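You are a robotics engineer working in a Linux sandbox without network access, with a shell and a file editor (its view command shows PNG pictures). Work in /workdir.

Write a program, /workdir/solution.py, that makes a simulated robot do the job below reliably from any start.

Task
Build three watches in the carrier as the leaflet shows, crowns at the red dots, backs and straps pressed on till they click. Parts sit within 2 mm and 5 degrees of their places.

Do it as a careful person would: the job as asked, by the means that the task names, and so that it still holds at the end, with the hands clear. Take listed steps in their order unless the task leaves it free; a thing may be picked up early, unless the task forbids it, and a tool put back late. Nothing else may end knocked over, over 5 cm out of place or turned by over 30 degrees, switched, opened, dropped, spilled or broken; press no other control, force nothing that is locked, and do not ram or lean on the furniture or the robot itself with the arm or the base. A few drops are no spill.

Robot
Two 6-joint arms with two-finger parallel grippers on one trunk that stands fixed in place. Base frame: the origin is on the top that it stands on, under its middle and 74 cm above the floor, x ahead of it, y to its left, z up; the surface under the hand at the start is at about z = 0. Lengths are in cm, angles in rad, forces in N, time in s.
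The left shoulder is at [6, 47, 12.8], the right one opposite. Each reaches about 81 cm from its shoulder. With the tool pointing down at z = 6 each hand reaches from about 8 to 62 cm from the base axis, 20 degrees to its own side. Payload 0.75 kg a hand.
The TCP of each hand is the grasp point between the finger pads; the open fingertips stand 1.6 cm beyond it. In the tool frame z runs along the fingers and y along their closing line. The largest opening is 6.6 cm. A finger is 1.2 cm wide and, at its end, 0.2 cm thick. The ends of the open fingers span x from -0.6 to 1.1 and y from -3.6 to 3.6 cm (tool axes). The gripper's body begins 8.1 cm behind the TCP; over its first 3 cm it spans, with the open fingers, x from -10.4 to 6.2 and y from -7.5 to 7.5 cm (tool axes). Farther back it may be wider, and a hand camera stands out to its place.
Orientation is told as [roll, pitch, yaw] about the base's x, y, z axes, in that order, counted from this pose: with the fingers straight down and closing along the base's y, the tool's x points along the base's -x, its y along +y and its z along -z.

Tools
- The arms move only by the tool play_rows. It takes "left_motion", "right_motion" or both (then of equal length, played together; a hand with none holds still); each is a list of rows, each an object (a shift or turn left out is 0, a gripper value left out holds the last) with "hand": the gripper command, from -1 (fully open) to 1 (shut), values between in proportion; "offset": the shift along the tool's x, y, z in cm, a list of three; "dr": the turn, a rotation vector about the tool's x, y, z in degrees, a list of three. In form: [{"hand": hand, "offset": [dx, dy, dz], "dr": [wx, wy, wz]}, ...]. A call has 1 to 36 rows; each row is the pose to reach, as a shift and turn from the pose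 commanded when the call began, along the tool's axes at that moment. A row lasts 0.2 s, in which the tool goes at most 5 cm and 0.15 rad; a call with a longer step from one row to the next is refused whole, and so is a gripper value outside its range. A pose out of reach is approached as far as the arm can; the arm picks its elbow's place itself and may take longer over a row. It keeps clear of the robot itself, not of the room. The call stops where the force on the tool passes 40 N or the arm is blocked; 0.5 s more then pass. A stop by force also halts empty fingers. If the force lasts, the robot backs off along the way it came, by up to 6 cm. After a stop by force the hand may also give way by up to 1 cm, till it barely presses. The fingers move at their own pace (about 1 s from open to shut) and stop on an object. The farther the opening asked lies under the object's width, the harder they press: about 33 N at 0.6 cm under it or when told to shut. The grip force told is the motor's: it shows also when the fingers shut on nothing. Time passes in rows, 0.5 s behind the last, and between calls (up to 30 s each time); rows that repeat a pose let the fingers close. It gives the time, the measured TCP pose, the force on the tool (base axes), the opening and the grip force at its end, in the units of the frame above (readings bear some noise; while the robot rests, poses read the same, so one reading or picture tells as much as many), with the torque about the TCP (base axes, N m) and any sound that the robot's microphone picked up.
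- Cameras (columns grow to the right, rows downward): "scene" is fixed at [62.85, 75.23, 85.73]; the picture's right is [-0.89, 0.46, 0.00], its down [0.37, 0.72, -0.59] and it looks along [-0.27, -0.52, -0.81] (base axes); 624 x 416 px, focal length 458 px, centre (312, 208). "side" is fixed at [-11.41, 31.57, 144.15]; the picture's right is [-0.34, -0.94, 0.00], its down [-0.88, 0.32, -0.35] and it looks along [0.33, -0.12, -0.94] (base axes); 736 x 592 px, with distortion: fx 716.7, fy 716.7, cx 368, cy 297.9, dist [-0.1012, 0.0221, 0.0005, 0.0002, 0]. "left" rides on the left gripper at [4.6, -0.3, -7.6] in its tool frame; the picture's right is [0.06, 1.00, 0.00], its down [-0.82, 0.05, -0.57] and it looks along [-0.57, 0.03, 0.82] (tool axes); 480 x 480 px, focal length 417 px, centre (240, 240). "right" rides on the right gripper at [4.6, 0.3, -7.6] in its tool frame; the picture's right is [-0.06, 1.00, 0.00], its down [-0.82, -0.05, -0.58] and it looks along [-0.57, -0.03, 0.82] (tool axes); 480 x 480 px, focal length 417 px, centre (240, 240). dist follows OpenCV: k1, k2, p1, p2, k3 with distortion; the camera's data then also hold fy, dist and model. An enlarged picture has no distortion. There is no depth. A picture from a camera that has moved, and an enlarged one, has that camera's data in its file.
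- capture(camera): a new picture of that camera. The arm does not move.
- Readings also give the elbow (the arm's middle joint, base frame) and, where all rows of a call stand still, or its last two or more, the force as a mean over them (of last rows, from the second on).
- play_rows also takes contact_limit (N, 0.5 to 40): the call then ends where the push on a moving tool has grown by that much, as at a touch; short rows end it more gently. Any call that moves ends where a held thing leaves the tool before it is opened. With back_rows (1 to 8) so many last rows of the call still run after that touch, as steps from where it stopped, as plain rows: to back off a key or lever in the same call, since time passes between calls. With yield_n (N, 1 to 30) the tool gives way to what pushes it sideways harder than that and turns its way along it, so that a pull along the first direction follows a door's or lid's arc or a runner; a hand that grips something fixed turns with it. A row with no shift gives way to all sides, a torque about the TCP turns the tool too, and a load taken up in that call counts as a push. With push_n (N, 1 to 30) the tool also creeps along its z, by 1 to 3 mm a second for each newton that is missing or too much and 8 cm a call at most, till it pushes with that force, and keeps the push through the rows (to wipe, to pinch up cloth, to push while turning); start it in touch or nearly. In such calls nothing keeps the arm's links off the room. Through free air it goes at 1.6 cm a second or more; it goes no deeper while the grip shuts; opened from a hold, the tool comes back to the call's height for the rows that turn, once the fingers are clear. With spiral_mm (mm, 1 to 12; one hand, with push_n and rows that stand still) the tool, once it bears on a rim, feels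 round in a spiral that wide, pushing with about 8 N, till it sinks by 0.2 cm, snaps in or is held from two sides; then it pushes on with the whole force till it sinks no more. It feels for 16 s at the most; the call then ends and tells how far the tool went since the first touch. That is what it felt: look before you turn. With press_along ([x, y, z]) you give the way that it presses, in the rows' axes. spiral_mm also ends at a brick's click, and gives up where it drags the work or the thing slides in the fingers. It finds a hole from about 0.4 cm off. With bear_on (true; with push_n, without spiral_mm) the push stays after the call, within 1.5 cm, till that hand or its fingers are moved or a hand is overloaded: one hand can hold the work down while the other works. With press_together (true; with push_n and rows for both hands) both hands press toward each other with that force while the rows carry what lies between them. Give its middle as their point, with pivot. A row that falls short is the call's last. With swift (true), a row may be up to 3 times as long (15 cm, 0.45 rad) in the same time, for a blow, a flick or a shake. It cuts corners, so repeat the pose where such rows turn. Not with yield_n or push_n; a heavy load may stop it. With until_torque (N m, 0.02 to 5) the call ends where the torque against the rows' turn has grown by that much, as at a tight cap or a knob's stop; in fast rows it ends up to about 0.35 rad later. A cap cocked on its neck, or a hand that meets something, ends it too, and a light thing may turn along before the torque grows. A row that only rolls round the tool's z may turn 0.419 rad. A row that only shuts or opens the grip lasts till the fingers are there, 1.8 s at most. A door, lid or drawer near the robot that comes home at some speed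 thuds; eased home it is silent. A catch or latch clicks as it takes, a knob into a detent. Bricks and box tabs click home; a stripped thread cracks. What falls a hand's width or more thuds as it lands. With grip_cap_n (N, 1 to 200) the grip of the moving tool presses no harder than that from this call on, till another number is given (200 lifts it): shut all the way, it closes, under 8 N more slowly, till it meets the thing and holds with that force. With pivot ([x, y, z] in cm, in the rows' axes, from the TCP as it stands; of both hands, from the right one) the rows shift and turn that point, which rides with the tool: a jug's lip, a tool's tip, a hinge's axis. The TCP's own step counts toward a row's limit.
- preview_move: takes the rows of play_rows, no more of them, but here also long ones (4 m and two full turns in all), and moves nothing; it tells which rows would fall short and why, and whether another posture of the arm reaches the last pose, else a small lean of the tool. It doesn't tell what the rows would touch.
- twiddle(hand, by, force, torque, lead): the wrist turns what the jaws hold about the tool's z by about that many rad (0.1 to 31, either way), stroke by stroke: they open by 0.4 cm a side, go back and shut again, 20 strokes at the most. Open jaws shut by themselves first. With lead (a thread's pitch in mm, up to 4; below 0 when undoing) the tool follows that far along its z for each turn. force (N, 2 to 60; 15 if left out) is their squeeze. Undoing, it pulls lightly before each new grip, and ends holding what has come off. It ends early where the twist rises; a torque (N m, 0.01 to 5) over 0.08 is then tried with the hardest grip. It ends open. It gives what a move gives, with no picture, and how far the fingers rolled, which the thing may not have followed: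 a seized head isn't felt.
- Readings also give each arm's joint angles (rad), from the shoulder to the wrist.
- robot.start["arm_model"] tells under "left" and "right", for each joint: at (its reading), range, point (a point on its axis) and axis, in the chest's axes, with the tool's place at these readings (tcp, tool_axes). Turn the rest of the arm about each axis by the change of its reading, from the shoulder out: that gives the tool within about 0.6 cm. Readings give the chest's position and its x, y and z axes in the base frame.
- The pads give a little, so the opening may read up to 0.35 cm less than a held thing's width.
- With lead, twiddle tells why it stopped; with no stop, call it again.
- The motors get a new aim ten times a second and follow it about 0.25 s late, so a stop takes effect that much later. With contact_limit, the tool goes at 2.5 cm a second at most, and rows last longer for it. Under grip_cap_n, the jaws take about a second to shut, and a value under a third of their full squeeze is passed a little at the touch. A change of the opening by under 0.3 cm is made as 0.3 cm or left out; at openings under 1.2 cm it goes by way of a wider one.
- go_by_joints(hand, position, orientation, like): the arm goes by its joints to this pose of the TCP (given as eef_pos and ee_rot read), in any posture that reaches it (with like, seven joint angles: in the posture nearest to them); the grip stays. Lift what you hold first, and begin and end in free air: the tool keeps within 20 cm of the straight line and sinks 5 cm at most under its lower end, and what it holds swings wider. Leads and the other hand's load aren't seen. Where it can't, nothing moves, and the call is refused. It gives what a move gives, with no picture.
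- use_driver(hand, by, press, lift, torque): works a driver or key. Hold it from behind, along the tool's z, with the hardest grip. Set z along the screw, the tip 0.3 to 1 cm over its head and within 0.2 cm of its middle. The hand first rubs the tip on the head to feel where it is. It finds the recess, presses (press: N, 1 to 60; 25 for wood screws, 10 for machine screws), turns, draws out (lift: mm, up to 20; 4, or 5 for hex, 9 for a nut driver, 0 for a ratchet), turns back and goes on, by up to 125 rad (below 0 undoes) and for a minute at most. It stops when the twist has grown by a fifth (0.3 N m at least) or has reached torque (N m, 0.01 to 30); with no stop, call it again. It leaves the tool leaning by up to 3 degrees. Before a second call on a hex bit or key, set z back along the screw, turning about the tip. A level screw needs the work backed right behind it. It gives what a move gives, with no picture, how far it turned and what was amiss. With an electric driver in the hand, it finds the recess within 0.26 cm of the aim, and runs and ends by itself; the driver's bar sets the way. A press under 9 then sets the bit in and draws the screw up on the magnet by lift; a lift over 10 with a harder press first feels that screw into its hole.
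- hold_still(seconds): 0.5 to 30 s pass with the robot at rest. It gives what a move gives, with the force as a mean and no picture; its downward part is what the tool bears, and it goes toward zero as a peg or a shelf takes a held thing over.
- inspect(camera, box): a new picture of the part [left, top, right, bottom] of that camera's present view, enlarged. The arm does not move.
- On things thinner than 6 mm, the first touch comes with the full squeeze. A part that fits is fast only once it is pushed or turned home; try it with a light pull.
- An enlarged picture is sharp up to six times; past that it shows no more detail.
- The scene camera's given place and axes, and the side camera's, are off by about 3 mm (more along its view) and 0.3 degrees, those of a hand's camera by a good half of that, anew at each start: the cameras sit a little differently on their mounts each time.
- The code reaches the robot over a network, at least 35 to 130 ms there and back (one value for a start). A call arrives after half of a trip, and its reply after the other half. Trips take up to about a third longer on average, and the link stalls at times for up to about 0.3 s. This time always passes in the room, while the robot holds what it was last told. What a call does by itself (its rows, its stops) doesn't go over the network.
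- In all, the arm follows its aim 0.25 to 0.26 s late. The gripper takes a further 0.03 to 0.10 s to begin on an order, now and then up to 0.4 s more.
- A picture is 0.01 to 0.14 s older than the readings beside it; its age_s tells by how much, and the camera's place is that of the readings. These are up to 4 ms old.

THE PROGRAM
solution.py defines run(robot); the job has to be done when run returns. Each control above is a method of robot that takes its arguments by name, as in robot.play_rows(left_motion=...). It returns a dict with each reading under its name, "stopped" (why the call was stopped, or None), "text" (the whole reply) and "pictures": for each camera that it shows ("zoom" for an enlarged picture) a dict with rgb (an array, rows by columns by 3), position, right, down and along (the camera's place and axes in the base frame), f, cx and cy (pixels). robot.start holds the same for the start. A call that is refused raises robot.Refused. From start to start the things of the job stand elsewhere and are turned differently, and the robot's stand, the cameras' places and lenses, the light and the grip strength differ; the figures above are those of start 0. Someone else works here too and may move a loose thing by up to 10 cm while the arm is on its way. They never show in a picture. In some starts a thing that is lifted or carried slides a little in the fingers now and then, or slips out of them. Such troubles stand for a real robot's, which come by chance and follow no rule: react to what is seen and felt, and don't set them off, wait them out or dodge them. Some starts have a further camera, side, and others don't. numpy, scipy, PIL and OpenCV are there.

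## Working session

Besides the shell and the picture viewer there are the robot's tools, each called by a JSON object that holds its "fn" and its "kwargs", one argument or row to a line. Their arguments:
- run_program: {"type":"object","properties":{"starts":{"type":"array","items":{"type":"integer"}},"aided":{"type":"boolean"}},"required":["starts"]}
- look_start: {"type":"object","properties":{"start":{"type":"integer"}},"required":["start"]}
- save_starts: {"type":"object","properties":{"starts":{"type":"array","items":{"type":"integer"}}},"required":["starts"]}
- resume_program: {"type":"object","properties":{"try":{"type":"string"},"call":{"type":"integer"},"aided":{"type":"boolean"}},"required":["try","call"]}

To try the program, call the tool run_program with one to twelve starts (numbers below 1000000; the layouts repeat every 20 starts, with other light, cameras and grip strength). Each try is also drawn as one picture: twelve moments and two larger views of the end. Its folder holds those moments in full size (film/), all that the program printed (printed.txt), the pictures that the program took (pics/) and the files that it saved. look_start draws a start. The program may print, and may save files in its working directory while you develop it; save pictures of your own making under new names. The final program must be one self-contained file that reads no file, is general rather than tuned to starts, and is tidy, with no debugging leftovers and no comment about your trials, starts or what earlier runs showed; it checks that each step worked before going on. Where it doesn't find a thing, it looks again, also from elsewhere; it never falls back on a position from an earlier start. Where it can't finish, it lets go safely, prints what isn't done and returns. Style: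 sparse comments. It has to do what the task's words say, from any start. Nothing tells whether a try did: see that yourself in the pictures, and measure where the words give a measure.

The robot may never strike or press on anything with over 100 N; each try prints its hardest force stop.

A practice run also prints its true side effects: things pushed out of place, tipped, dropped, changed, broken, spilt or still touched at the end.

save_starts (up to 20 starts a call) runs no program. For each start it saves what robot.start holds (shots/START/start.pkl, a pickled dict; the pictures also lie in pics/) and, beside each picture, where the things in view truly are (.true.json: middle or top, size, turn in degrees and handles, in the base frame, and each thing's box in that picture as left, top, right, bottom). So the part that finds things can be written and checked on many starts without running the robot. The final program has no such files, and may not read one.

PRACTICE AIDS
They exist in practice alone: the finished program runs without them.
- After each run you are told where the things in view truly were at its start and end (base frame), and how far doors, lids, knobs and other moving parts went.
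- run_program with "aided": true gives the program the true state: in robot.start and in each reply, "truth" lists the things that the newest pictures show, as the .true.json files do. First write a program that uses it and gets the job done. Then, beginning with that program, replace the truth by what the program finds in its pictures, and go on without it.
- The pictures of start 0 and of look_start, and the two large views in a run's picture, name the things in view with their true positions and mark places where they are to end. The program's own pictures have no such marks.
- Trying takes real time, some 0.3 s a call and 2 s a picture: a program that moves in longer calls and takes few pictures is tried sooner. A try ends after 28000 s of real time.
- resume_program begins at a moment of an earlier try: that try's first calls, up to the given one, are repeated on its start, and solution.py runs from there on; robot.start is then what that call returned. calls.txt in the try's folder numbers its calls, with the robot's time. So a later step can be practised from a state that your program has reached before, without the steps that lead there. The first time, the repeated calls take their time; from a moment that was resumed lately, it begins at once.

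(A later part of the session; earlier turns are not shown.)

```bash
cd /workdir && cat src/a_geom.py src/b_view.py src/c_parts.py
```

```text
import re
from functools import lru_cache

import cv2
import numpy as np
from scipy.spatial.transform import Rotation

inv = np.linalg.inv
norm = np.linalg.norm
DOWN = np.diag([-1.0, 1.0, -1.0])


# ---------------------------------------------------------------- poses (4 x 4, cm)

def pose(p=(0, 0, 0), R=None):
    T = np.eye(4)
    T[:3, 3] = p
    if R is not None:
        T[:3, :3] = R
    return T


def turn(w):
    return Rotation.from_rotvec(w).as_matrix()


def turn_of(R):
    return Rotation.from_matrix(R[:3, :3]).as_rotvec()


def flat(x=0.0, y=0.0, z=0.0, yaw=0.0):
    return pose((x, y, z), turn([0, 0, yaw]))


def step_pose(v):
    return pose(v[:3], turn(v[3:]))


def step_of(T):
    return np.r_[T[:3, 3], turn_of(T)]


def yaw_of(T):
    return np.arctan2(T[1, 0] - T[0, 1], T[0, 0] + T[1, 1])


def tilt_of(T):
    return np.arccos(np.clip(T[2, 2], -1, 1))


def wrap(a):
    return (a + np.pi) % (2 * np.pi) - np.pi


def apply(T, X):
    return np.asarray(X, float) @ T[:3, :3].T + T[:3, 3]


def unit(v):
    return v / np.maximum(norm(v, axis=-1, keepdims=True), 1e-9)


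# ---------------------------------------------------------------- shapes

def rect(x0, x1, y0, y1):
    return np.array([[x0, y0], [x1, y0], [x1, y1], [x0, y1]], float)


def rounded(a, b, r, n=4, at=(0, 0)):
    ang = np.linspace(0, np.pi / 2, n + 1)
    return np.array([[sx * (a - r) + r * np.cos(t + k * np.pi / 2), sy * (b - r) + r * np.sin(t + k * np.pi / 2)]
                     for k, (sx, sy) in enumerate([(1, 1), (-1, 1), (-1, -1), (1, -1)]) for t in ang]) + at


def disc(x, y, r, n=12):
    ang = np.arange(n) * 2 * np.pi / n
    return np.c_[x + r * np.cos(ang), y + r * np.sin(ang)]


def raised(outline, z):
    return np.c_[outline, np.full(len(outline), z)]


class Shape:
    """A union of convex solids, each with a material."""

    def __init__(self):
        self.solids, self.edges, self.planes = [], [], None

    def loft(self, rings, material, sharp=True):
        rings = np.array(rings, float)
        middle = rings.mean((0, 1))
        nxt = np.roll(rings, -1, 1)
        sides = unit(np.cross(nxt[1:] - rings[:-1], rings[1:] - nxt[:-1]))
        mids = (rings[1:] + rings[:-1] + nxt[1:] + nxt[:-1]) / 4
        sides *= np.sign(((mids - middle) * sides).sum(-1, keepdims=True))
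        caps = unit(np.cross(rings[[0, -1]] - middle, nxt[[0, -1]] - middle).sum(1))
        caps *= np.sign(((rings[[0, -1]].mean(1) - middle) * caps).sum(-1, keepdims=True))
        normals = np.vstack([sides.reshape(-1, 3), caps])
        on = np.vstack([mids.reshape(-1, 3), rings[[0, -1]].mean(1)])
        self.solids.append((normals, (normals * on).sum(1), rings.reshape(-1, 3), material))
        if sharp:
            n = rings.shape[1]
            faces = np.concatenate([np.tile(caps[0], (1, n, 1)), sides, np.tile(caps[1], (1, n, 1))])
            self.edges.append(np.stack([rings, nxt, faces[:-1], faces[1:]], 2).reshape(-1, 4, 3))
            self.edges.append(np.stack([rings[:-1], rings[1:], np.roll(sides, 1, 1), sides], 2).reshape(-1, 4, 3))
        return self

    def prism(self, outline, z0, z1, material, sharp=True):
        return self.loft([raised(outline, z0), raised(outline, z1)], material, sharp)

    def label(self, outline, z, material):
        self.prism(outline, z - 0.01, z + 0.003, material)
        self.edges[-2:] = [self.edges[-2][len(outline):]]
        return self

    def ring(self, section, material):
        """A closed wall; section holds, for each corner of its cross-section, the outline that it follows."""
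        section = np.array(section).transpose(1, 0, 2)
        for a, b in zip(section, np.roll(section, -1, 0)):
            self.loft([a, b], material)
            self.edges[-2:] = [self.edges[-1]]
        return self

    def lines(self):
        return np.concatenate(self.edges)

    def holds(self, X):
        """Which of the points X lie inside."""
        if self.planes is None:
            most = max(len(solid[1]) for solid in self.solids)
            self.planes = np.array([np.resize(np.c_[normals, -offsets], (most, 4)) for normals, offsets, _, _ in self.solids])
        return (self.planes @ np.c_[X, np.ones(len(X))].T < 0).all(1).any(0)


# ---------------------------------------------------------------- fitting shapes to pictures

PAINT = {'mat': (60, 110, 150), 'plate': (92, 95, 104), 'tray': (135, 135, 142), 'gold': (212, 172, 98),
         'dot': (205, 35, 40), 'black': (38, 38, 41), 'white': (228, 226, 222), 'pink': (242, 152, 175),
         'screen': (150, 150, 156), 'flex': (225, 145, 30), 'pcb': (150, 28, 42), 'steel': (185, 183, 186),
         'tape': (205, 168, 15), 'lens': (25, 26, 30), 'green': (60, 180, 90), 'diode': (140, 148, 170),
         'foil': (185, 183, 186), 'mirror': (100, 100, 104), 'finger': (40, 40, 44), 'other': (205, 205, 210)}
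MATERIALS = list(PAINT)
COLOURS = np.array(list(PAINT.values()), float)
PLATE_PAINT, TRAY, BLACK, TAPE, FOIL, MIRROR, FINGER, OTHER = map(
    MATERIALS.index, ('plate', 'tray', 'black', 'tape', 'foil', 'mirror', 'finger', 'other'))


class Picture:
    def __init__(self, data):
        self.rgb = np.asarray(data['rgb'])[..., :3].astype(np.uint8)
        self.f = float(data['f'])
        self.centre = np.array([data['cx'], data['cy']], float) - 0.5
        self.size = np.array(self.rgb.shape[1::-1])
        u, _, vt = np.linalg.svd(np.array([data['right'], data['down'], data['along']], float).T)
        self.told = pose(data['position'], u @ vt)

    def project(self, Y):
        return Y[..., :2] / np.maximum(Y[..., 2:], 0.5) * self.f + self.centre

    def rays(self, uv):
        uv = np.asarray(uv, float)
        return np.concatenate([(uv - self.centre) / self.f, np.ones(uv.shape[:-1] + (1,))], -1)

    def inside(self, uv, margin=0):
        return ((uv >= margin) & (uv <= self.size - 1 - margin)).all(-1)

    @lru_cache(8)
    def smooth(self, sigma):
        return cv2.GaussianBlur(self.rgb.astype(np.float32), (0, 0), sigma)

    def sample(self, uv, sigma=0.8):
        grid = uv.reshape(len(uv), -1, 2).astype(np.float32)
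        got = cv2.remap(self.smooth(sigma), grid, None, cv2.INTER_LINEAR, borderMode=cv2.BORDER_REPLICATE)
        return got.reshape(uv.shape[:-1] + (3,))


def cast(pic, scene, uv, ground):
    """What the pixels uv see of scene, a list of (shape, pose in the camera): depth, material, normal, index."""
    rays = pic.rays(uv)
    depth = np.full(len(uv), 1e4)
    material = np.full(len(uv), MATERIALS.index(ground))
    normal = np.tile(scene[0][1][:3, 2], (len(uv), 1))
    owner = np.full(len(uv), -1)
    for index, (shape, M) in enumerate(scene):
        eye = -M[:3, :3].T @ M[:3, 3]
        dirs = rays @ M[:3, :3]
        for normals, offsets, corners, name in shape.solids:
            Y = apply(M, corners)
            if Y[:, 2].min() > 0.5:
                box = pic.project(Y)
                near = np.flatnonzero(((uv >= box.min(0)) & (uv <= box.max(0))).all(1))
            else:
                near = np.arange(len(uv))
            if not len(near):
                continue
            slope = dirs[near] @ normals.T
            t = (offsets - normals @ eye) / np.where(np.abs(slope) < 1e-9, 1e-9, slope)
            enter = np.where(slope < 0, t, -1e9)
            first = enter.max(1)
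            hit = (first < np.where(slope < 0, 1e9, t).min(1)) & (first > 0) & (first < depth[near])
            at = near[hit]
            depth[at], material[at], owner[at] = first[hit], MATERIALS.index(name), index
            normal[at] = normals[enter[hit].argmax(1)] @ M[:3, :3].T
    return depth, material, normal, owner


class Marks:
    """Points on the edges of scene[0] that the picture should show, with the change of colour across them."""

    def __init__(self, pic, scene, ground, creases=False, fingers=False):
        shape, M = scene[0]
        E = shape.lines()
        eye = -M[:3, :3].T @ M[:3, 3]
        facing = (((eye - E[:, 0])[:, None] * E[:, 2:]).sum(-1) > 0).any(1)
        A, B = apply(M, E[:, 0]), apply(M, E[:, 1])
        length = norm(pic.project(A) - pic.project(B), axis=1)
        gap = np.clip(length[facing].sum() / 400, 3, 6)
        count = np.where(facing & (length > 2.5) & (np.maximum(A[:, 2], B[:, 2]) > 2),
                         np.clip(np.round(length / gap), 1, 150), 0).astype(int)
        edge = np.repeat(np.arange(len(E)), count)
        t = (np.arange(len(edge)) - np.repeat(np.cumsum(count) - count, count) + 0.5) / count[edge]
        Y = A[edge] + t[:, None] * (B - A)[edge]
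        keep = pic.inside(pic.project(Y), 4) & (Y[:, 2] > 2)
        edge, t, Y = edge[keep], t[keep], Y[keep]
        uv = pic.project(Y)
        along = unit(pic.project(Y + 0.01 * unit(B - A)[edge]) - uv)
        across = along[:, ::-1] * [1, -1]
        wide = 4 + pic.f / 140
        probes = [uv + k * across for k in (-0.3, 0.3, -2.0, 2.0, -wide, wide)]
        depth, material, normal, owner = (a.reshape((6, len(uv)) + a.shape[1:])
                                          for a in cast(pic, scene, np.concatenate(probes), ground))
        slack = 0.02 + 3 * Y[:, 2] / pic.f
        keep = (depth[:2].min(0) > Y[:, 2] - slack) & (owner[:2] == 0).any(0) & (material[:4] != OTHER).all(0)
        if not fingers:
            keep &= (material != FINGER).all(0)
        crease = material[0] == material[1]
        bent = ((normal[0] * normal[1]).sum(1) < 0.8) | (np.abs(depth[0] - depth[1]) > 0.15)
        colours = COLOURS[material[2:4]]
        change = colours[1] - colours[0]
        crease |= norm(change, axis=1) < 22
        # The light on a steep face is unknown, so there only the change of hue counts.
        steep = normal[2:4] @ M[:3, 2] < 0.7
        own = unit(np.where(steep[0][:, None], colours[0], colours[1]))
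        hue = change - own * (change * own).sum(1, keepdims=True)
        by_hue = steep.any(0) & (norm(hue, axis=1) > 30) & (not fingers)
        change = np.where(by_hue[:, None], hue, change)
        keep &= (~crease | (bent & creases)) & (material[0] == material[2]) & (material[1] == material[3])
        self.edge, self.t, self.crease = edge[keep], t[keep], crease[keep]
        self.X = (E[edge, 0] + t[:, None] * (E[edge, 1] - E[edge, 0]))[keep]
        self.across, self.along = across[keep], along[keep]
        self.change = np.where(self.crease[:, None], 3 ** -0.5, unit(change[keep]))
        shiny = np.isin(material[2:4], (FOIL, MIRROR)).any(0) & (material[2:4] != TAPE).all(0)
        self.weight = np.where(shiny & (pic.f > 600), 0.15, np.where(by_hue, 0.4, 1.0))[keep]
        # Glossy black may look lighter than the grey beside it.
        self.glossy = (((material[2:4] == BLACK) & ~steep).any(0) & np.isin(material[2:4], (PLATE_PAINT, TRAY)).any(0))[keep]

    def strength(self, slope, pick=slice(None), crease=0.6):
        """How well the colour slopes (mark, place, rgb) match."""
        s = (slope * self.change[pick, None]).sum(-1)
        return np.where(self.crease[pick, None], crease * np.abs(s), np.where(self.glossy[pick, None], np.maximum(s, -0.6 * s), s))

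    def seek(self, pic, M, reach):
        """The best edge within reach px of each mark: its place and its strength."""
        uv = pic.project(apply(M, self.X))
        sigma = 0.8 if reach < 6 else 1.4
        k = np.arange(-np.ceil(reach) - 2, np.ceil(reach) + 2.1, 1.0)
        line = uv[:, None] + k[None, :, None] * self.across[:, None]
        profile = sum(pic.sample(line + s * self.along[:, None], sigma) for s in (-2, 0, 2)) / 3
        s = self.strength((profile[:, 2:] - profile[:, :-2]) / 2)
        left, mid, right, k = s[:, :-2], s[:, 1:-1], s[:, 2:], k[2:-2]
        peak = (mid >= left) & (mid > right) & (mid > 0)
        best = np.where(peak, mid * np.exp(-0.5 * (k / (0.8 * reach)) ** 2), 0).argmax(1)
        i = np.arange(len(uv)), best
        shift = k[best] + 0.5 * (left[i] - right[i]) / np.minimum(left[i] - 2 * mid[i] + right[i], -1e-6) * peak[i]
        found = uv + shift[:, None] * self.across
        return found, np.where(peak[i] & pic.inside(found, 2), mid[i] * sigma / 0.8, 0)

    def slide(self, pic, M, reach):
        """The shift in the picture, up to reach px, at which the marks match best, and that match."""
        pick = np.arange(0, len(self.X), len(self.X) // 250 + 1)
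        uv = pic.project(apply(M, self.X))
        best, score = np.zeros(2), 0.0
        while True:
            pitch = max(1.5, reach / 14)
            sigma = round(max(1.0, 0.6 * pitch), 1)
            k = np.arange(-np.ceil(reach / pitch), np.ceil(reach / pitch) + 0.1) * pitch
            shifts = best + np.stack(np.meshgrid(k, k), -1).reshape(-1, 2)
            at, n = uv[pick, None] + shifts, sigma * self.across[pick, None]
            s = np.tanh(self.strength(pic.sample(at + n, sigma) - pic.sample(at - n, sigma), pick, 0.3) / 45) * pic.inside(at)
            total = s.mean(0)
            best, score = shifts[total.argmax()], total.max()
            if pitch <= 2.5:
                return best, score
            reach = 2.5 * pitch


def jacobian(pic, M, X, across):
    """How far each mark moves across its edge for a step of the shape in its own axes."""
    Y = apply(M, X)
    g = np.c_[across, -(across * Y[:, :2]).sum(1) / Y[:, 2]] * (pic.f / Y[:, 2:]) @ M[:3, :3]
    return np.c_[g, np.cross(X, g)]


class Fit:
    def __init__(self, M, share=0.0, count=0, spread=None, error=9.0):
        self.M, self.share, self.count, self.error = M, share, count, error
        self.spread = np.eye(6) if spread is None else spread


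def best_of(fits):
    return max(fits, key=lambda f: f.count * f.share, default=Fit(None))


def fit(pic, shape, M0, doubt, others=(), ground='mat', slide=0, reach=8, creases=False, fingers=False):
    """Fit the pose of shape in the camera, from the guess M0 with the given doubts (own axes, cm and rad)."""
    M = M0.copy()
    prior = np.diag(1 / np.asarray(doubt, float) ** 2) if np.ndim(doubt) == 1 else inv(doubt)

    def look(crease):
        return Marks(pic, [(shape, M)] + list(others), ground, creases=crease, fingers=fingers)

    marks = look(False)
    if len(marks.X) < 8:
        return Fit(M0)
    if slide:
        shift, _ = marks.slide(pic, M, slide)
        M[:2, 3] += shift * apply(M, marks.X)[:, 2].mean() / pic.f
    reaches = [r for r in (16, 11, 8, 5.5, 4, 3, 2.5, 2.5) if r <= reach]
    for k, r in enumerate(reaches):
        if (k == 0 and slide) or r in (8, 4) or (creases and r == 3):
            marks = look(creases and r <= 3)
            if len(marks.X) < 8:
                return Fit(M0)
        found, strength = marks.seek(pic, M, r)
        trust = np.clip((strength - 1.0) / 6, 0, 1) * marks.weight
        for _ in range(3):
            miss = ((found - pic.project(apply(M, marks.X))) * marks.across).sum(1)
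            J = jacobian(pic, M, marks.X, marks.across)
            w = trust / (1 + (miss / (0.3 * r)) ** 2) ** 2 / (0.6 * r) ** 2
            H = J.T @ (J * w[:, None]) + prior
            M = M @ step_pose(np.linalg.solve(H, J.T @ (w * miss) - prior @ step_of(inv(M0) @ M)))
    good = (np.abs(miss) < 1.5) & (strength > 2)
    sure = ~marks.crease
    result = Fit(M, np.average(good[sure], weights=marks.weight[sure]) if sure.any() else 0.0, int(good.sum()), inv(H),
                 float(np.sqrt((miss[good] ** 2).mean())) if good.any() else 9.0)
    result.marks, result.good, result.found = marks, good, found
    return result


# ---------------------------------------------------------------- the things (own axes: x to the crown, z up)

TINTS = ('black', 'white', 'pink')
LANES = (-8.0, 0.0, 8.0)
CORNERS = ((1, 1), (1, -1), (-1, 1), (-1, -1))
PLATE = -0.37


def nest_shape(tint, x=0.0, s=None):
    s = (s or Shape()).prism(rect(x - 2.297, x + 2.297, -3.555, 3.555), PLATE, 0, 'gold')
    s.label(rect(x - 1.39, x + 1.39, -1.196, 1.196), 0, tint).label(disc(x + 2.9, 0, 0.326), PLATE, 'dot')
    for y in (5.536, -4.925, -8.015):
        s.prism(rect(x - 0.794, x + 0.794, y - 0.3, y + 0.3), PLATE, 0.645, 'gold')
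    for k in CORNERS:
        s.prism(rect(2.08, 2.305, 1.095, 1.905) * k + [x, 0], 0, 0.375, 'gold')
        s.prism(rect(1.195, 1.905, 3.28, 3.507) * k + [x, 0], 0, 0.375, 'gold')
    return s


def carrier_shape(tints):
    s = Shape().prism(rect(-12.46, 12.46, -12.46, 14.8), PLATE - 0.92, PLATE, 'plate')
    for x, tint in zip(LANES, tints):
        nest_shape(tint, x, s).prism(rect(x - 0.794, x + 0.794, 11.435, 12.035), PLATE, 0.645, 'gold')
        s.label(rect(x - 1.42, x + 1.42, 12.99, 14.64), PLATE, tint)
    return s


def case_shape(tint):
    def wall(inset, z):
        return raised(rounded(1.953 - inset, 2.302 - inset, 0.795 - inset), z)
    s = Shape().ring([wall(0, 0.24), wall(0, 0.99), wall(0.04, 1.05), wall(0.21, 1.05), wall(0.314, 0.94),
                      wall(0.314, 0.24)], tint)
    s.prism(rounded(1.85, 2.2, 0.7), 0.25, 0.295, tint, False)
    s.label(rect(-1.293, 1.293, -1.645, 1.645), 0.295, 'screen').label(rect(-0.3, 0.897, -1.248, -0.35), 0.3, 'flex')
    for k in CORNERS:
        s.prism(rect(1.16, 1.488, 2.15, 3.158) * k, 0.13, 0.94, tint)
    for k in CORNERS[:2]:
        s.prism(rect(-1.17, 1.17, 2.2, 3.105) * k, 0.16, 0.323, tint)
    s.loft([np.c_[np.full(12, x), disc(0, 0.635, 0.3)] for x in (1.93, 2.17)], 'other', False)
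    return s.prism(np.array([[-1.7, 1.215], [-0.865, 2.05], [-1.55, 1.9]]), 0.29, 0.745, 'gold')


def board_shape(_=None):
    def wall(inset, z):
        return raised(rounded(1.3 - inset, 1.5 - inset, 0.25 - inset, 2, (0, -0.35)), z)
    a, b, c, k = 1.588, 1.93, 0.298, 0.797
    outline = [[a, c - b], [a, b - c], [a - c, b], [k - a, b], [-a, b - k], [-a, c - b], [c - a, -b], [a - c, -b]]
    s = Shape().prism(np.array(outline), 0, 0.1, 'pcb')
    s.ring([wall(0, 0.1), wall(0, 0.36), wall(0.045, 0.42), wall(0.1, 0.42), wall(0.2, 0.3), wall(0.2, 0.1)], 'black')
    s.prism(rect(-1.2, 1.2, -1.75, 1.05), 0.1, 0.12, 'black', False)
    for y in -0.9 + 0.39 * np.arange(6):
        s.label(rect(1.372, 1.56, y - 0.12, y + 0.12), 0.1, 'gold')
    plug = rect(-0.595, 1.0, 1.24, 1.795)
    return s.prism(plug, 0.1, 0.315, 'black', False).label(plug, 0.315, 'steel')


def cell_shape(_=None):
    top = rect(-1.045, 1.045, -1.251, 1.251)
    s = Shape().prism(top, 0.03, 0.35, 'mirror', False).label(top, 0.35, 'foil')
    return s.label(rect(-0.966, 0.966, 0.79, 1.184), 0.4, 'tape')


def back_shape(tint):
    s = Shape().prism(rounded(1.9, 2.25, 0.745), 0.256, 0.385, tint)
    s.loft([raised(disc(0, 0, 1.245, 24), 0.385), raised(disc(0, 0, 1.146, 24), 0.6)], 'lens')
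    for k in (-0.4, 0.4):
        s.label(rect(-0.114, 0.114, -0.114, 0.114) + [k, 0], 0.6, 'green')
        s.label(rect(-0.114, 0.114, -0.114, 0.114) + [0, k], 0.6, 'diode')
    return s


def holed_shape(tint):
    s = Shape().prism(rect(-1.083, 1.083, 0.025, 0.74), 0.07, 0.598, tint)
    s.prism(np.vstack([rounded(1.091, 11.87, 0.9)[:10], [[-1.091, 0.65], [1.091, 0.65]]]), 0.285, 0.6, tint)
    for k in range(8):
        s.label(rect(-0.2, 0.2, -0.1, 0.1) + [0, 5.575 + 0.7 * k], 0.6, 'tray' if tint == 'black' else 'black')
    return s


def buckle_shape(tint):
    s = Shape().prism(rect(-1.083, 1.083, -0.74, -0.025), 0.07, 0.598, tint)
    s.prism(rect(-1.091, 1.091, -7.83, -0.65), 0.31, 0.6, tint).prism(rect(-1.27, 1.27, -7.11, -6.46), 0.18, 0.8, tint)
    for x in (-1.25, 0, 1.25):
        s.prism(rect(x - 0.12, x + 0.12, -9.0, -7.5), 0.35, 0.6, 'other', False)
    return s.prism(rect(-1.25, 1.25, -9.15, -8.9), 0.35, 0.6, 'other', False)


def finger_shape(opening, length=5.636):
    """Both fingers, from the point midway between their ends, in the tool's axes."""
    s = Shape()
    tip = rect(-0.505, 0.505, 0.002, 0.153)
    root = tip + (rect(-2.39, 1.685, 0.506, 2.484) - tip) * length / 5.636
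    for k in CORNERS[:2]:
        s.loft([raised((tip + [0, opening / 2]) * k, 0), raised((root + [0, opening / 2]) * k, -length)], 'finger')
    return s


@lru_cache(None)
def shape_of(kind, tint=None):
    return {'carrier': carrier_shape, 'nest': nest_shape, 'case': case_shape, 'board': board_shape, 'cell': cell_shape,
            'back': back_shape, 'buckle': buckle_shape, 'holed': holed_shape}[kind](tint)
```

```bash
cd /workdir && cat src/c_search.py src/c_stray.py
```

```text
# ---------------------------------------------------------------- finding things in a picture

GRAIN = 4.0
SLANT = np.radians(33)
SIGNS = {'nest': ('gold', 'round'), 'case': ('flex', 'screen'), 'board': ('pcb', 'black'), 'cell': ('tape', 'foil'),
         'back': ('green', 'lens')}


def tints_of(kind):
    return (None,) if kind in ('board', 'cell') else TINTS


@lru_cache(None)
def bounds(kind):
    corners = np.vstack([solid[2] for solid in shape_of(kind, tints_of(kind)[-1]).solids])
    return np.array([corners.min(0), corners.max(0)])


@lru_cache(None)
def pattern(kind, yaw):
    """The materials that a map of the ground shows round a thing's middle; -1 where it is not."""
    half = int(norm(np.ptp(bounds(kind), axis=0)) / 2 * GRAIN) + 4
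    k = np.arange(-2 * half - 0.5, 2 * half + 1) / (2 * GRAIN)
    grid = np.stack(np.meshgrid(k, k, [0.0], indexing='ij'), -1).reshape(-1, 3)
    along = np.array([np.sin(SLANT), 0, -np.cos(SLANT)])
    pic = Picture({'rgb': np.zeros((1, 1, 3)), 'f': 1e3, 'cx': 0, 'cy': 0, 'position': -100 * along,
                   'right': [0, 1, 0], 'down': np.cross(along, [0, 1, 0]), 'along': along})
    M = inv(pic.told) @ flat(yaw=yaw) @ pose(-bounds(kind).mean(0))
    uv = pic.project(apply(inv(pic.told), grid))
    _, material, _, owner = cast(pic, [(shape_of(kind, tints_of(kind)[-1]), M)], uv, 'mat')
    return np.where(owner < 0, -1, material).reshape(len(k), len(k))


def ground_map(pic, z):
    """The picture laid flat at height z, with the hidden parts filled in smoothly, and the map's pose."""
    height = pic.eye[2, 3] - z
    corner = flat(*pic.eye[:2, 3], z, np.arctan2(pic.eye[1, 2], pic.eye[0, 2])) @ pose((-1, -0.95 * height, 0))
    grid = np.stack(np.meshgrid(np.arange(0, 1.75 * height, 1 / GRAIN), np.arange(0, 1.9 * height, 1 / GRAIN), [0.0],
                                indexing='ij'), -1)[:, :, 0]
    uv = pic.project(apply(inv(pic.eye) @ corner, grid))
    seen = pic.inside(uv) & (cast(pic, pic.blocked, uv.reshape(-1, 2), 'mat')[3] < 0).reshape(uv.shape[:2])
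    seen = cv2.erode(seen.astype(np.float32), np.ones((3, 3)))[..., None]
    image = pic.sample(uv, round(float(np.clip(0.3 * pic.f / (1.3 * height * GRAIN), 0.7, 2.5)), 1)) * seen
    fill = cv2.GaussianBlur(image, (0, 0), 6) / (cv2.GaussianBlur(seen, (0, 0), 6)[..., None] + 1e-4)
    return image + fill * (1 - seen), seen[..., 0], corner


def candidates(pic, kind, ground, z, heading, most=7):
    """The tints and poses at which the colours of a thing standing at height z correlate best with the picture."""
    image, seen, corner = ground_map(pic, z + bounds(kind)[:, 2].mean())
    planes = [np.ascontiguousarray(image[..., c]) - 128 for c in range(3)]
    square = sum(p * p for p in planes)
    count = 60 if np.ptp(bounds(kind)[:, 1]) > 8 else 30
    yaws = [yaw for yaw in np.arange(count) * 2 * np.pi / count
            if heading is None or abs(wrap(yaw + yaw_of(corner) - heading)) < 0.9]
    scores = []
    for yaw in yaws:
        material = pattern(kind, yaw)
        size = (len(material) // 2,) * 2
        weight = cv2.dilate((material >= 0).astype(np.float32), disc_kernel(4))
        weight = cv2.resize(weight, size, interpolation=cv2.INTER_AREA)
        weight /= weight.sum()
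        variance = cv2.filter2D(square, -1, weight) - sum(cv2.filter2D(p, -1, weight) ** 2 for p in planes)
        spread = np.sqrt(np.maximum(variance, 0) + 60) / (cv2.filter2D(seen, -1, weight) ** 2 + 1e-3)
        for tint in tints_of(kind):
            colours = np.vstack([COLOURS, PAINT[ground]]).astype(np.float32)
            colours[MATERIALS.index('pink')] = PAINT[tint or 'pink']
            wanted = cv2.resize(colours[material], size, interpolation=cv2.INTER_AREA)
            wanted -= (wanted * weight[..., None]).sum((0, 1))
            wanted *= weight[..., None] / np.sqrt((wanted ** 2 * weight[..., None]).sum())
            scores.append(sum(cv2.filter2D(p, -1, wanted[..., c]) for c, p in enumerate(planes)) / spread)
    scores = np.array(scores)
    best = scores.max(0)
    peaks = np.argwhere((best == cv2.dilate(best, disc_kernel(6))) & (best > 0.3))
    for i, j in sorted(peaks, key=lambda at: -best[at[0], at[1]])[:most]:
        yaw, tint = divmod(scores[:, i, j].argmax(), len(tints_of(kind)))
        yield tints_of(kind)[tint], corner @ flat(i / GRAIN, j / GRAIN, 0, yaws[yaw])


def disc_kernel(r):
    return cv2.getStructuringElement(cv2.MORPH_ELLIPSE, (2 * r + 1, 2 * r + 1))


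class Likeness:
    """Compares the picture with scene[0]: the part of it in view, the median colour on each material and round it,
    and how much of the picture's variance these colours explain."""

    def __init__(self, pic, scene):
        shape, M = scene[0]
        Y = apply(M, np.vstack([solid[2] for solid in shape.solids]))
        box, margin = pic.project(Y), 0.6 * pic.f / max(Y[:, 2].mean(), 5)
        low, high = np.clip([box.min(0) - margin, box.max(0) + margin], -pic.size, 2 * pic.size)
        pitch = max(0.7, np.sqrt(np.prod(high - low) / 6000))
        uv = np.stack(np.meshgrid(*(np.arange(a, b + pitch, pitch) for a, b in zip(low, high))), -1)
        _, material, _, owner = cast(pic, scene[:1], uv.reshape(-1, 2), 'mat')
        material, own = material.reshape(uv.shape[:2]), owner.reshape(uv.shape[:2]) == 0
        clear = (cast(pic, scene, uv.reshape(-1, 2), 'mat')[3] <= 0).reshape(own.shape) & pic.inside(uv)
        near = (cv2.dilate(own.astype(np.uint8), disc_kernel(int(margin / pitch) + 1)) > 0) & clear
        self.shown = (own & clear).sum() / max(own.sum(), 1)
        rgb = pic.sample(uv)
        parts = {name: near & own & (material == k) for k, name in enumerate(MATERIALS)}
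        parts['round'] = near & ~own
        self.colours = {name: np.median(rgb[at], 0) for name, at in parts.items() if at.sum() > 3}
        self.rosy = {name: np.percentile(rgb[parts[name]] @ [0.5, -1, 0.5], 70) for name in self.colours}
        self.match = 0.0
        if len(self.colours) > 1:
            drawn = rgb.copy()
            for name, colour in self.colours.items():
                drawn[parts[name]] = colour
            drawn = cv2.GaussianBlur(drawn, (0, 0), 1.0 / pitch)
            self.match = 1 - ((drawn - rgb)[near] ** 2).sum() / (rgb[near].var(0).sum() * near.sum() + 1)

    def tint(self, name):
        if name not in self.colours or 'round' not in self.colours:
            return None
        if self.rosy[name] > 17:
            return 'pink'
        return 'white' if self.colours[name].sum() > 1.15 * self.colours['round'].sum() else 'black'

    def signed(self, kind):
        """Whether the thing's telltale colour is there."""
        a, b = SIGNS[kind]
        if a not in self.colours or b not in self.colours:
            return False
        seen, wanted = self.colours[a] - self.colours[b], np.subtract(PAINT[a], PAINT.get(b, 0))
        seen, wanted = seen - seen.mean(), unit(wanted - wanted.mean())
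        return seen @ wanted > max(14, 0.8 * norm(seen))


def strap_length_fits(pic, kind, M, colours, tint):
    """Whether the strap's colour runs the whole length of this kind of strap, and no farther."""
    def off(y):
        at = np.stack(np.meshgrid([-0.7, -0.45, 0.45, 0.7], y + np.linspace(-0.4, 0.4, 5), [0.6]), -1).reshape(-1, 3)
        return np.mean(norm(pic.sample(pic.project(apply(M, at))) - colours[tint], axis=1))
    inside, beyond = ((0.7, 3, 5, 7, 9, 10.8), (-1.6, 13)) if kind == 'holed' else ((-0.7, -2.5, -4, -5.5), (1.2, -8.6))
    worst, least = max(map(off, inside)), min(map(off, beyond))
    if DEBUG: DEBUG.note = '%.0f %.0f' % (worst, least)
    return least > max(1.2 * worst, 27)


def detect(pic, kind, ground, z, heading=None):
    """The things of a kind that the picture shows in full, each as (tint, pose, match); heading is about their yaw."""
    found = []
    middle = pose(bounds(kind).mean(0))

    def attempt(tint, at):
        f = fit(pic, shape_of(kind, tint), inv(pic.eye) @ at @ inv(middle), [1, 1, 1, 0.05, 0.05, 0.15],
                pic.blocked, ground, slide=0.9 * pic.f / norm((at - pic.eye)[:3, 3]), reach=5.5)
        return f, Likeness(pic, [(shape_of(kind, tint), f.M)] + pic.blocked)

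    for tint, at in candidates(pic, kind, ground, z, heading):
        if any(norm((T @ middle - at)[:2, 3]) < 2 for _, T, _ in found):
            continue
        flips = (0, np.pi) if heading is None else (0,)
        f, like = max((attempt(tint, at @ flat(yaw=yaw)) for yaw in flips), key=lambda pair: pair[1].match)
        if tint and like.tint(tint) not in (tint, None):
            tint = like.tint(tint)
            f, like = attempt(tint, pic.eye @ f.M @ middle)
        T = pic.eye @ f.M
        ok = (like.shown > 0.85 and like.match > 0.3 and f.share > (0.5 if kind in ('board', 'case') else 0.73) and abs(T[2, 3] - z) < 5 and T[2, 2] > 0.95
              and like.tint(tint) == tint
              and (like.signed(kind) if kind in SIGNS else strap_length_fits(pic, kind, f.M, like.colours, tint)))
        if DEBUG: DEBUG(kind, tint, ok, f, like, pic)
        if ok:
            found.append((tint, T, like.match))
    return found
DEBUG=None


# ---------------------------------------------------------------- finding a dropped thing

FINE = 6.0
BEARINGS = 16
# The ranges of log(red / green), log(blue / green) and log(brightness / that of the ground) on each material.
GREY, ANY = ((-0.1, 0.1), (-0.13, 0.16)), (-9, 9)
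LOOKS = {'mat': ((-9, -0.25), (0.1, 9), ANY), 'plate': (*GREY, (-0.3, 0.2)), 'tray': (*GREY, (-0.3, 0.2)),
         'black': (*GREY, (-9, -0.3)), 'lens': (*GREY, (-9, -0.3)), 'white': (*GREY, (0.15, 9)),
         'pink': ((0.22, 0.9), (0, 0.3), ANY), 'pcb': ((0.18, 9), (-0.3, 0.3), (-9, 0.2)), 'dot': ((0.8, 9), ANY, ANY),
         'gold': ((0.08, 0.3), (-0.7, -0.22), ANY), 'tape': ((0.05, 0.45), (-9, -0.75), ANY),
         'flex': ((0.15, 9), (-9, -0.5), ANY), 'green': ((-9, -0.3), (-9, -0.1), ANY)}
RANGES = np.array([LOOKS.get(name, (*GREY, ANY)) for name in MATERIALS], np.float32)


class Evidence:
    """How strongly the colours at a grid of pixels speak for a material, and against what is known to be there."""

    def __init__(self, pic, uv):
        def trace(scene, at):
            return [a.reshape(at.shape[:2]) for a in cast(pic, scene, at.reshape(-1, 2), 'mat')[1::2]]

        coarse = np.stack(np.meshgrid(*(np.arange(2.0, n, 4) for n in pic.size)), -1)
        light = pic.sample(coarse, 1.2).mean(-1)
        ground = cv2.medianBlur(np.where(trace(pic.blocked, coarse)[1] < 0, light, np.median(light)).astype(np.uint8), 39)
        ground = cv2.remap(ground, (uv / 4).astype(np.float32), None, cv2.INTER_LINEAR, borderMode=cv2.BORDER_REPLICATE)
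        r, g, b = np.moveaxis(pic.sample(uv) + 6, -1, 0)
        self.colour = np.log(np.stack([r / g, b / g, (r + g + b) / 3 / (ground + 6.0)], -1))
        self.known, owner = trace(pic.known + pic.blocked, uv)
        self.seen = pic.inside(uv) & (self.known != FINGER)
        self.explained = np.maximum(self.suits(self.known), self.suits(TRAY) * (owner < 0))

    def suits(self, material):
        off = np.maximum(RANGES[material, :, 0] - self.colour, 0) + np.maximum(self.colour - RANGES[material, :, 1], 0)
        return np.exp(-0.5 * ((off / [0.06, 0.06, 0.12]) ** 2).sum(-1))

    def of(self, material):
        return self.seen * (self.suits(material) * (1.6 - 0.8 * self.explained) - 0.6)


def shares(material):
    """A weight for each sample of a thing's materials, by which the small ones count too."""
    weight = np.bincount(material)[material] ** -0.5
    return weight / weight.sum()


@lru_cache(None)
def top_view(kind, tint):
    """A thing as seen from above, round its middle: its marks, with the way across them and their sort of edge,
    and samples of its faces, with their materials."""
    pic = Picture({'rgb': np.zeros((400, 400, 3)), 'f': 1e3, 'cx': 200, 'cy': 200, 'position': (0, 0, 50),
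                   'right': (1, 0, 0), 'down': (0, -1, 0), 'along': (0, 0, -1)})
    middle = bounds(kind).mean(0)
    scene = [(shape_of(kind, tint), inv(pic.told) @ pose(-middle))]
    marks = Marks(pic, scene, 'plate')
    pick = np.arange(0, len(marks.X), len(marks.X) // 130 + 1)
    sign = np.where(marks.change[:, :1] < 0, -1, 1)
    sorts, sort = np.unique(np.round(2 * marks.change * sign)[pick] + 0.0, axis=0, return_inverse=True)
    uv = np.random.default_rng(0).permutation(np.mgrid[60:340:2, 60:340:2].reshape(2, -1).T.astype(float))
    depth, material, _, owner = cast(pic, scene, uv, 'mat')
    groups = [np.flatnonzero((material == k) & (owner == 0)) for k in range(OTHER)]
    scale = 70 / sum(len(group) ** 0.5 for group in groups)
    faces = np.concatenate([group[:int(np.ceil(scale * len(group) ** 0.5))] for group in groups])
    return ((marks.X - middle)[pick], raised(marks.across * [1, -1] * sign, 0)[pick], sort.ravel(), unit(sorts),
            apply(pic.told, pic.rays(uv[faces]) * depth[faces, None]), material[faces])


@lru_cache(None)
def attitudes(kind):
    """The turns in which a thing may come to lie."""
    size = np.ptp(bounds(kind), axis=0)
    steepest = np.minimum(0.65, 2.6 / size[1::-1])
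    tilts = [(0, 0, 0)] + [(*(share * steepest * [np.cos(a), np.sin(a)]), 0)
                           for share, count in ((0.55, 6), (1, 8)) for a in np.arange(count) * 2 * np.pi / count]
    count = 4 * int(3 + 2 * size.max())
    return np.array([turn([0, 0, yaw]) @ turn(tilt) for yaw in np.arange(count) * 2 * np.pi / count for tilt in tilts])


def edge_maps(pic, uv, evidence, sorts):
    """For each sort of edge and each bearing, how clearly the pixels uv show such an edge nearby that is new."""
    old = cv2.morphologyEx(evidence.known.astype(np.uint8), cv2.MORPH_GRADIENT, disc_kernel(1)) > 0
    weight = cv2.erode(evidence.seen.astype(np.uint8), np.ones((5, 5))) * np.where(old, 50, 100)
    slopes = np.stack(np.gradient(pic.sample(uv, 1.2), axis=(0, 1)), 2)
    maps = []
    for change in sorts:
        slope = slopes @ change
        steep = norm(slope, axis=-1)
        clear = weight * np.tanh(steep / 14) * (steep / (norm(slopes, axis=(2, 3)) + 1))
        maps.append([cv2.dilate((clear * np.maximum(unit(slope) @ [np.cos(a), np.sin(a)], 0) ** 6).astype(np.int16),
                                disc_kernel(1)) for a in np.arange(BEARINGS) * 2 * np.pi / BEARINGS])
    return maps


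def likely_poses(pic, kind, tint, xy, reach, most=6):
    """The poses of a thing's middle, within reach of xy, at which its edges and colours match the picture best."""
    X, across, sort, sorts, faces, material = top_view(kind, tint)
    rim, span = int(1.6 * FINE * norm(X, axis=1).max()) + 2, int(2 * reach * FINE)
    middle = np.array([*xy, 1.4])
    corner = pose(middle - np.array([1, 1, 0]) * (rim + span / 2) / FINE)
    k = np.arange(span + 2 * rim) / FINE
    uv = pic.project(apply(inv(pic.eye) @ corner, np.stack(np.meshgrid(k, k, [0.0], indexing='ij'), -1)[:, :, 0]))
    evidence = Evidence(pic, uv)
    edges = edge_maps(pic, uv, evidence, sorts)
    colours = {m: (100 * len(X) / len(faces) * evidence.of(m)).astype(np.int16) for m in set(material)}
    for m in colours:
        if (material == m).sum() < 10:
            colours[m] = cv2.dilate(colours[m], disc_kernel(1))
    ray = middle - pic.eye[:3, 3]
    onto = np.c_[np.eye(2), -ray[:2] / ray[2]]
    best, which = np.zeros((span, span), np.int16), np.zeros((span, span), int)
    for index, R in enumerate(attitudes(kind)):
        at = np.clip(np.round(np.vstack([X, faces]) @ (onto @ R).T * FINE).astype(int) + rim, 0, 2 * rim)
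        way = across[:, :2] @ inv((onto @ R)[:, :2])
        bearing = np.round(np.arctan2(way[:, 1], way[:, 0]) / (2 * np.pi) * BEARINGS).astype(int)
        maps = [edges[s][b] for s, b in zip(sort, bearing)] + [colours[m] for m in material]
        score = np.full_like(best, -40 * len(X) * (1 - R[2, 2]))
        for (i, j), values in zip(at.tolist(), maps):
            score += values[i:i + span, j:j + span]
        np.copyto(which, index, where=score > best)
        np.maximum(best, score, out=best)
    peaks = np.argwhere((best == cv2.dilate(best, disc_kernel(3))) & (best > max(35 * len(X), 0.6 * best.max())))
    for i, j in sorted(peaks, key=lambda at: -best[at[0], at[1]])[:most]:
        if DEBUG: DEBUG.note = best[i, j] / len(X)
        yield corner @ pose(((i + rim) / FINE, (j + rim) / FINE, 0), attitudes(kind)[which[i, j]])


def colour_match(pic, shape, M):
    """The mean evidence for a shape at M in the picture, and the part of it in view."""
    box = np.clip(pic.project(apply(M, np.vstack([solid[2] for solid in shape.solids]))), -pic.size, 2 * pic.size)
    pitch = max(1.0, np.sqrt(np.prod(np.ptp(box, axis=0)) / 5000))
    uv = np.stack(np.meshgrid(*(np.arange(a, b + pitch, pitch) for a, b in zip(box.min(0), box.max(0)))), -1)
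    material, owner = (a.reshape(uv.shape[:2]) for a in cast(pic, [(shape, M)], uv.reshape(-1, 2), 'mat')[1::2])
    evidence = Evidence(pic, uv)
    own = (owner == 0) & (material != OTHER)
    seen = own & evidence.seen
    return (shares(material[seen]) @ evidence.of(material)[seen], seen.sum() / own.sum()) if seen.any() else (0, 0)


def strays(pic, kind, tint, xy, reach):
    """Where the picture may show a dropped thing, lying anyhow within reach of xy: (merit, pose), the best first."""
    shape, middle = shape_of(kind, tint), pose(bounds(kind).mean(0))
    found = []
    for at in likely_poses(pic, kind, tint, xy, reach):
        f = fit(pic, shape, inv(pic.eye) @ at @ inv(middle), [1, 1, 1, 0.2, 0.2, 0.2], pic.blocked, 'plate',
                0.3 * pic.f / norm((at - pic.eye)[:3, 3]), 5.5)
        match, shown = colour_match(pic, shape, f.M)
        T = pic.eye @ f.M
        ok = shown > 0.6 and abs((T @ middle)[2, 3] - 1.5) < 3.5 and T[2, 2] > 0.5
        if DEBUG: DEBUG(kind, tint, ok, f, match, shown, pic)
        if ok and f.share > 0.45:
            found.append((f.share + match, T))
    return sorted(found, key=lambda pair: -pair[0])
```

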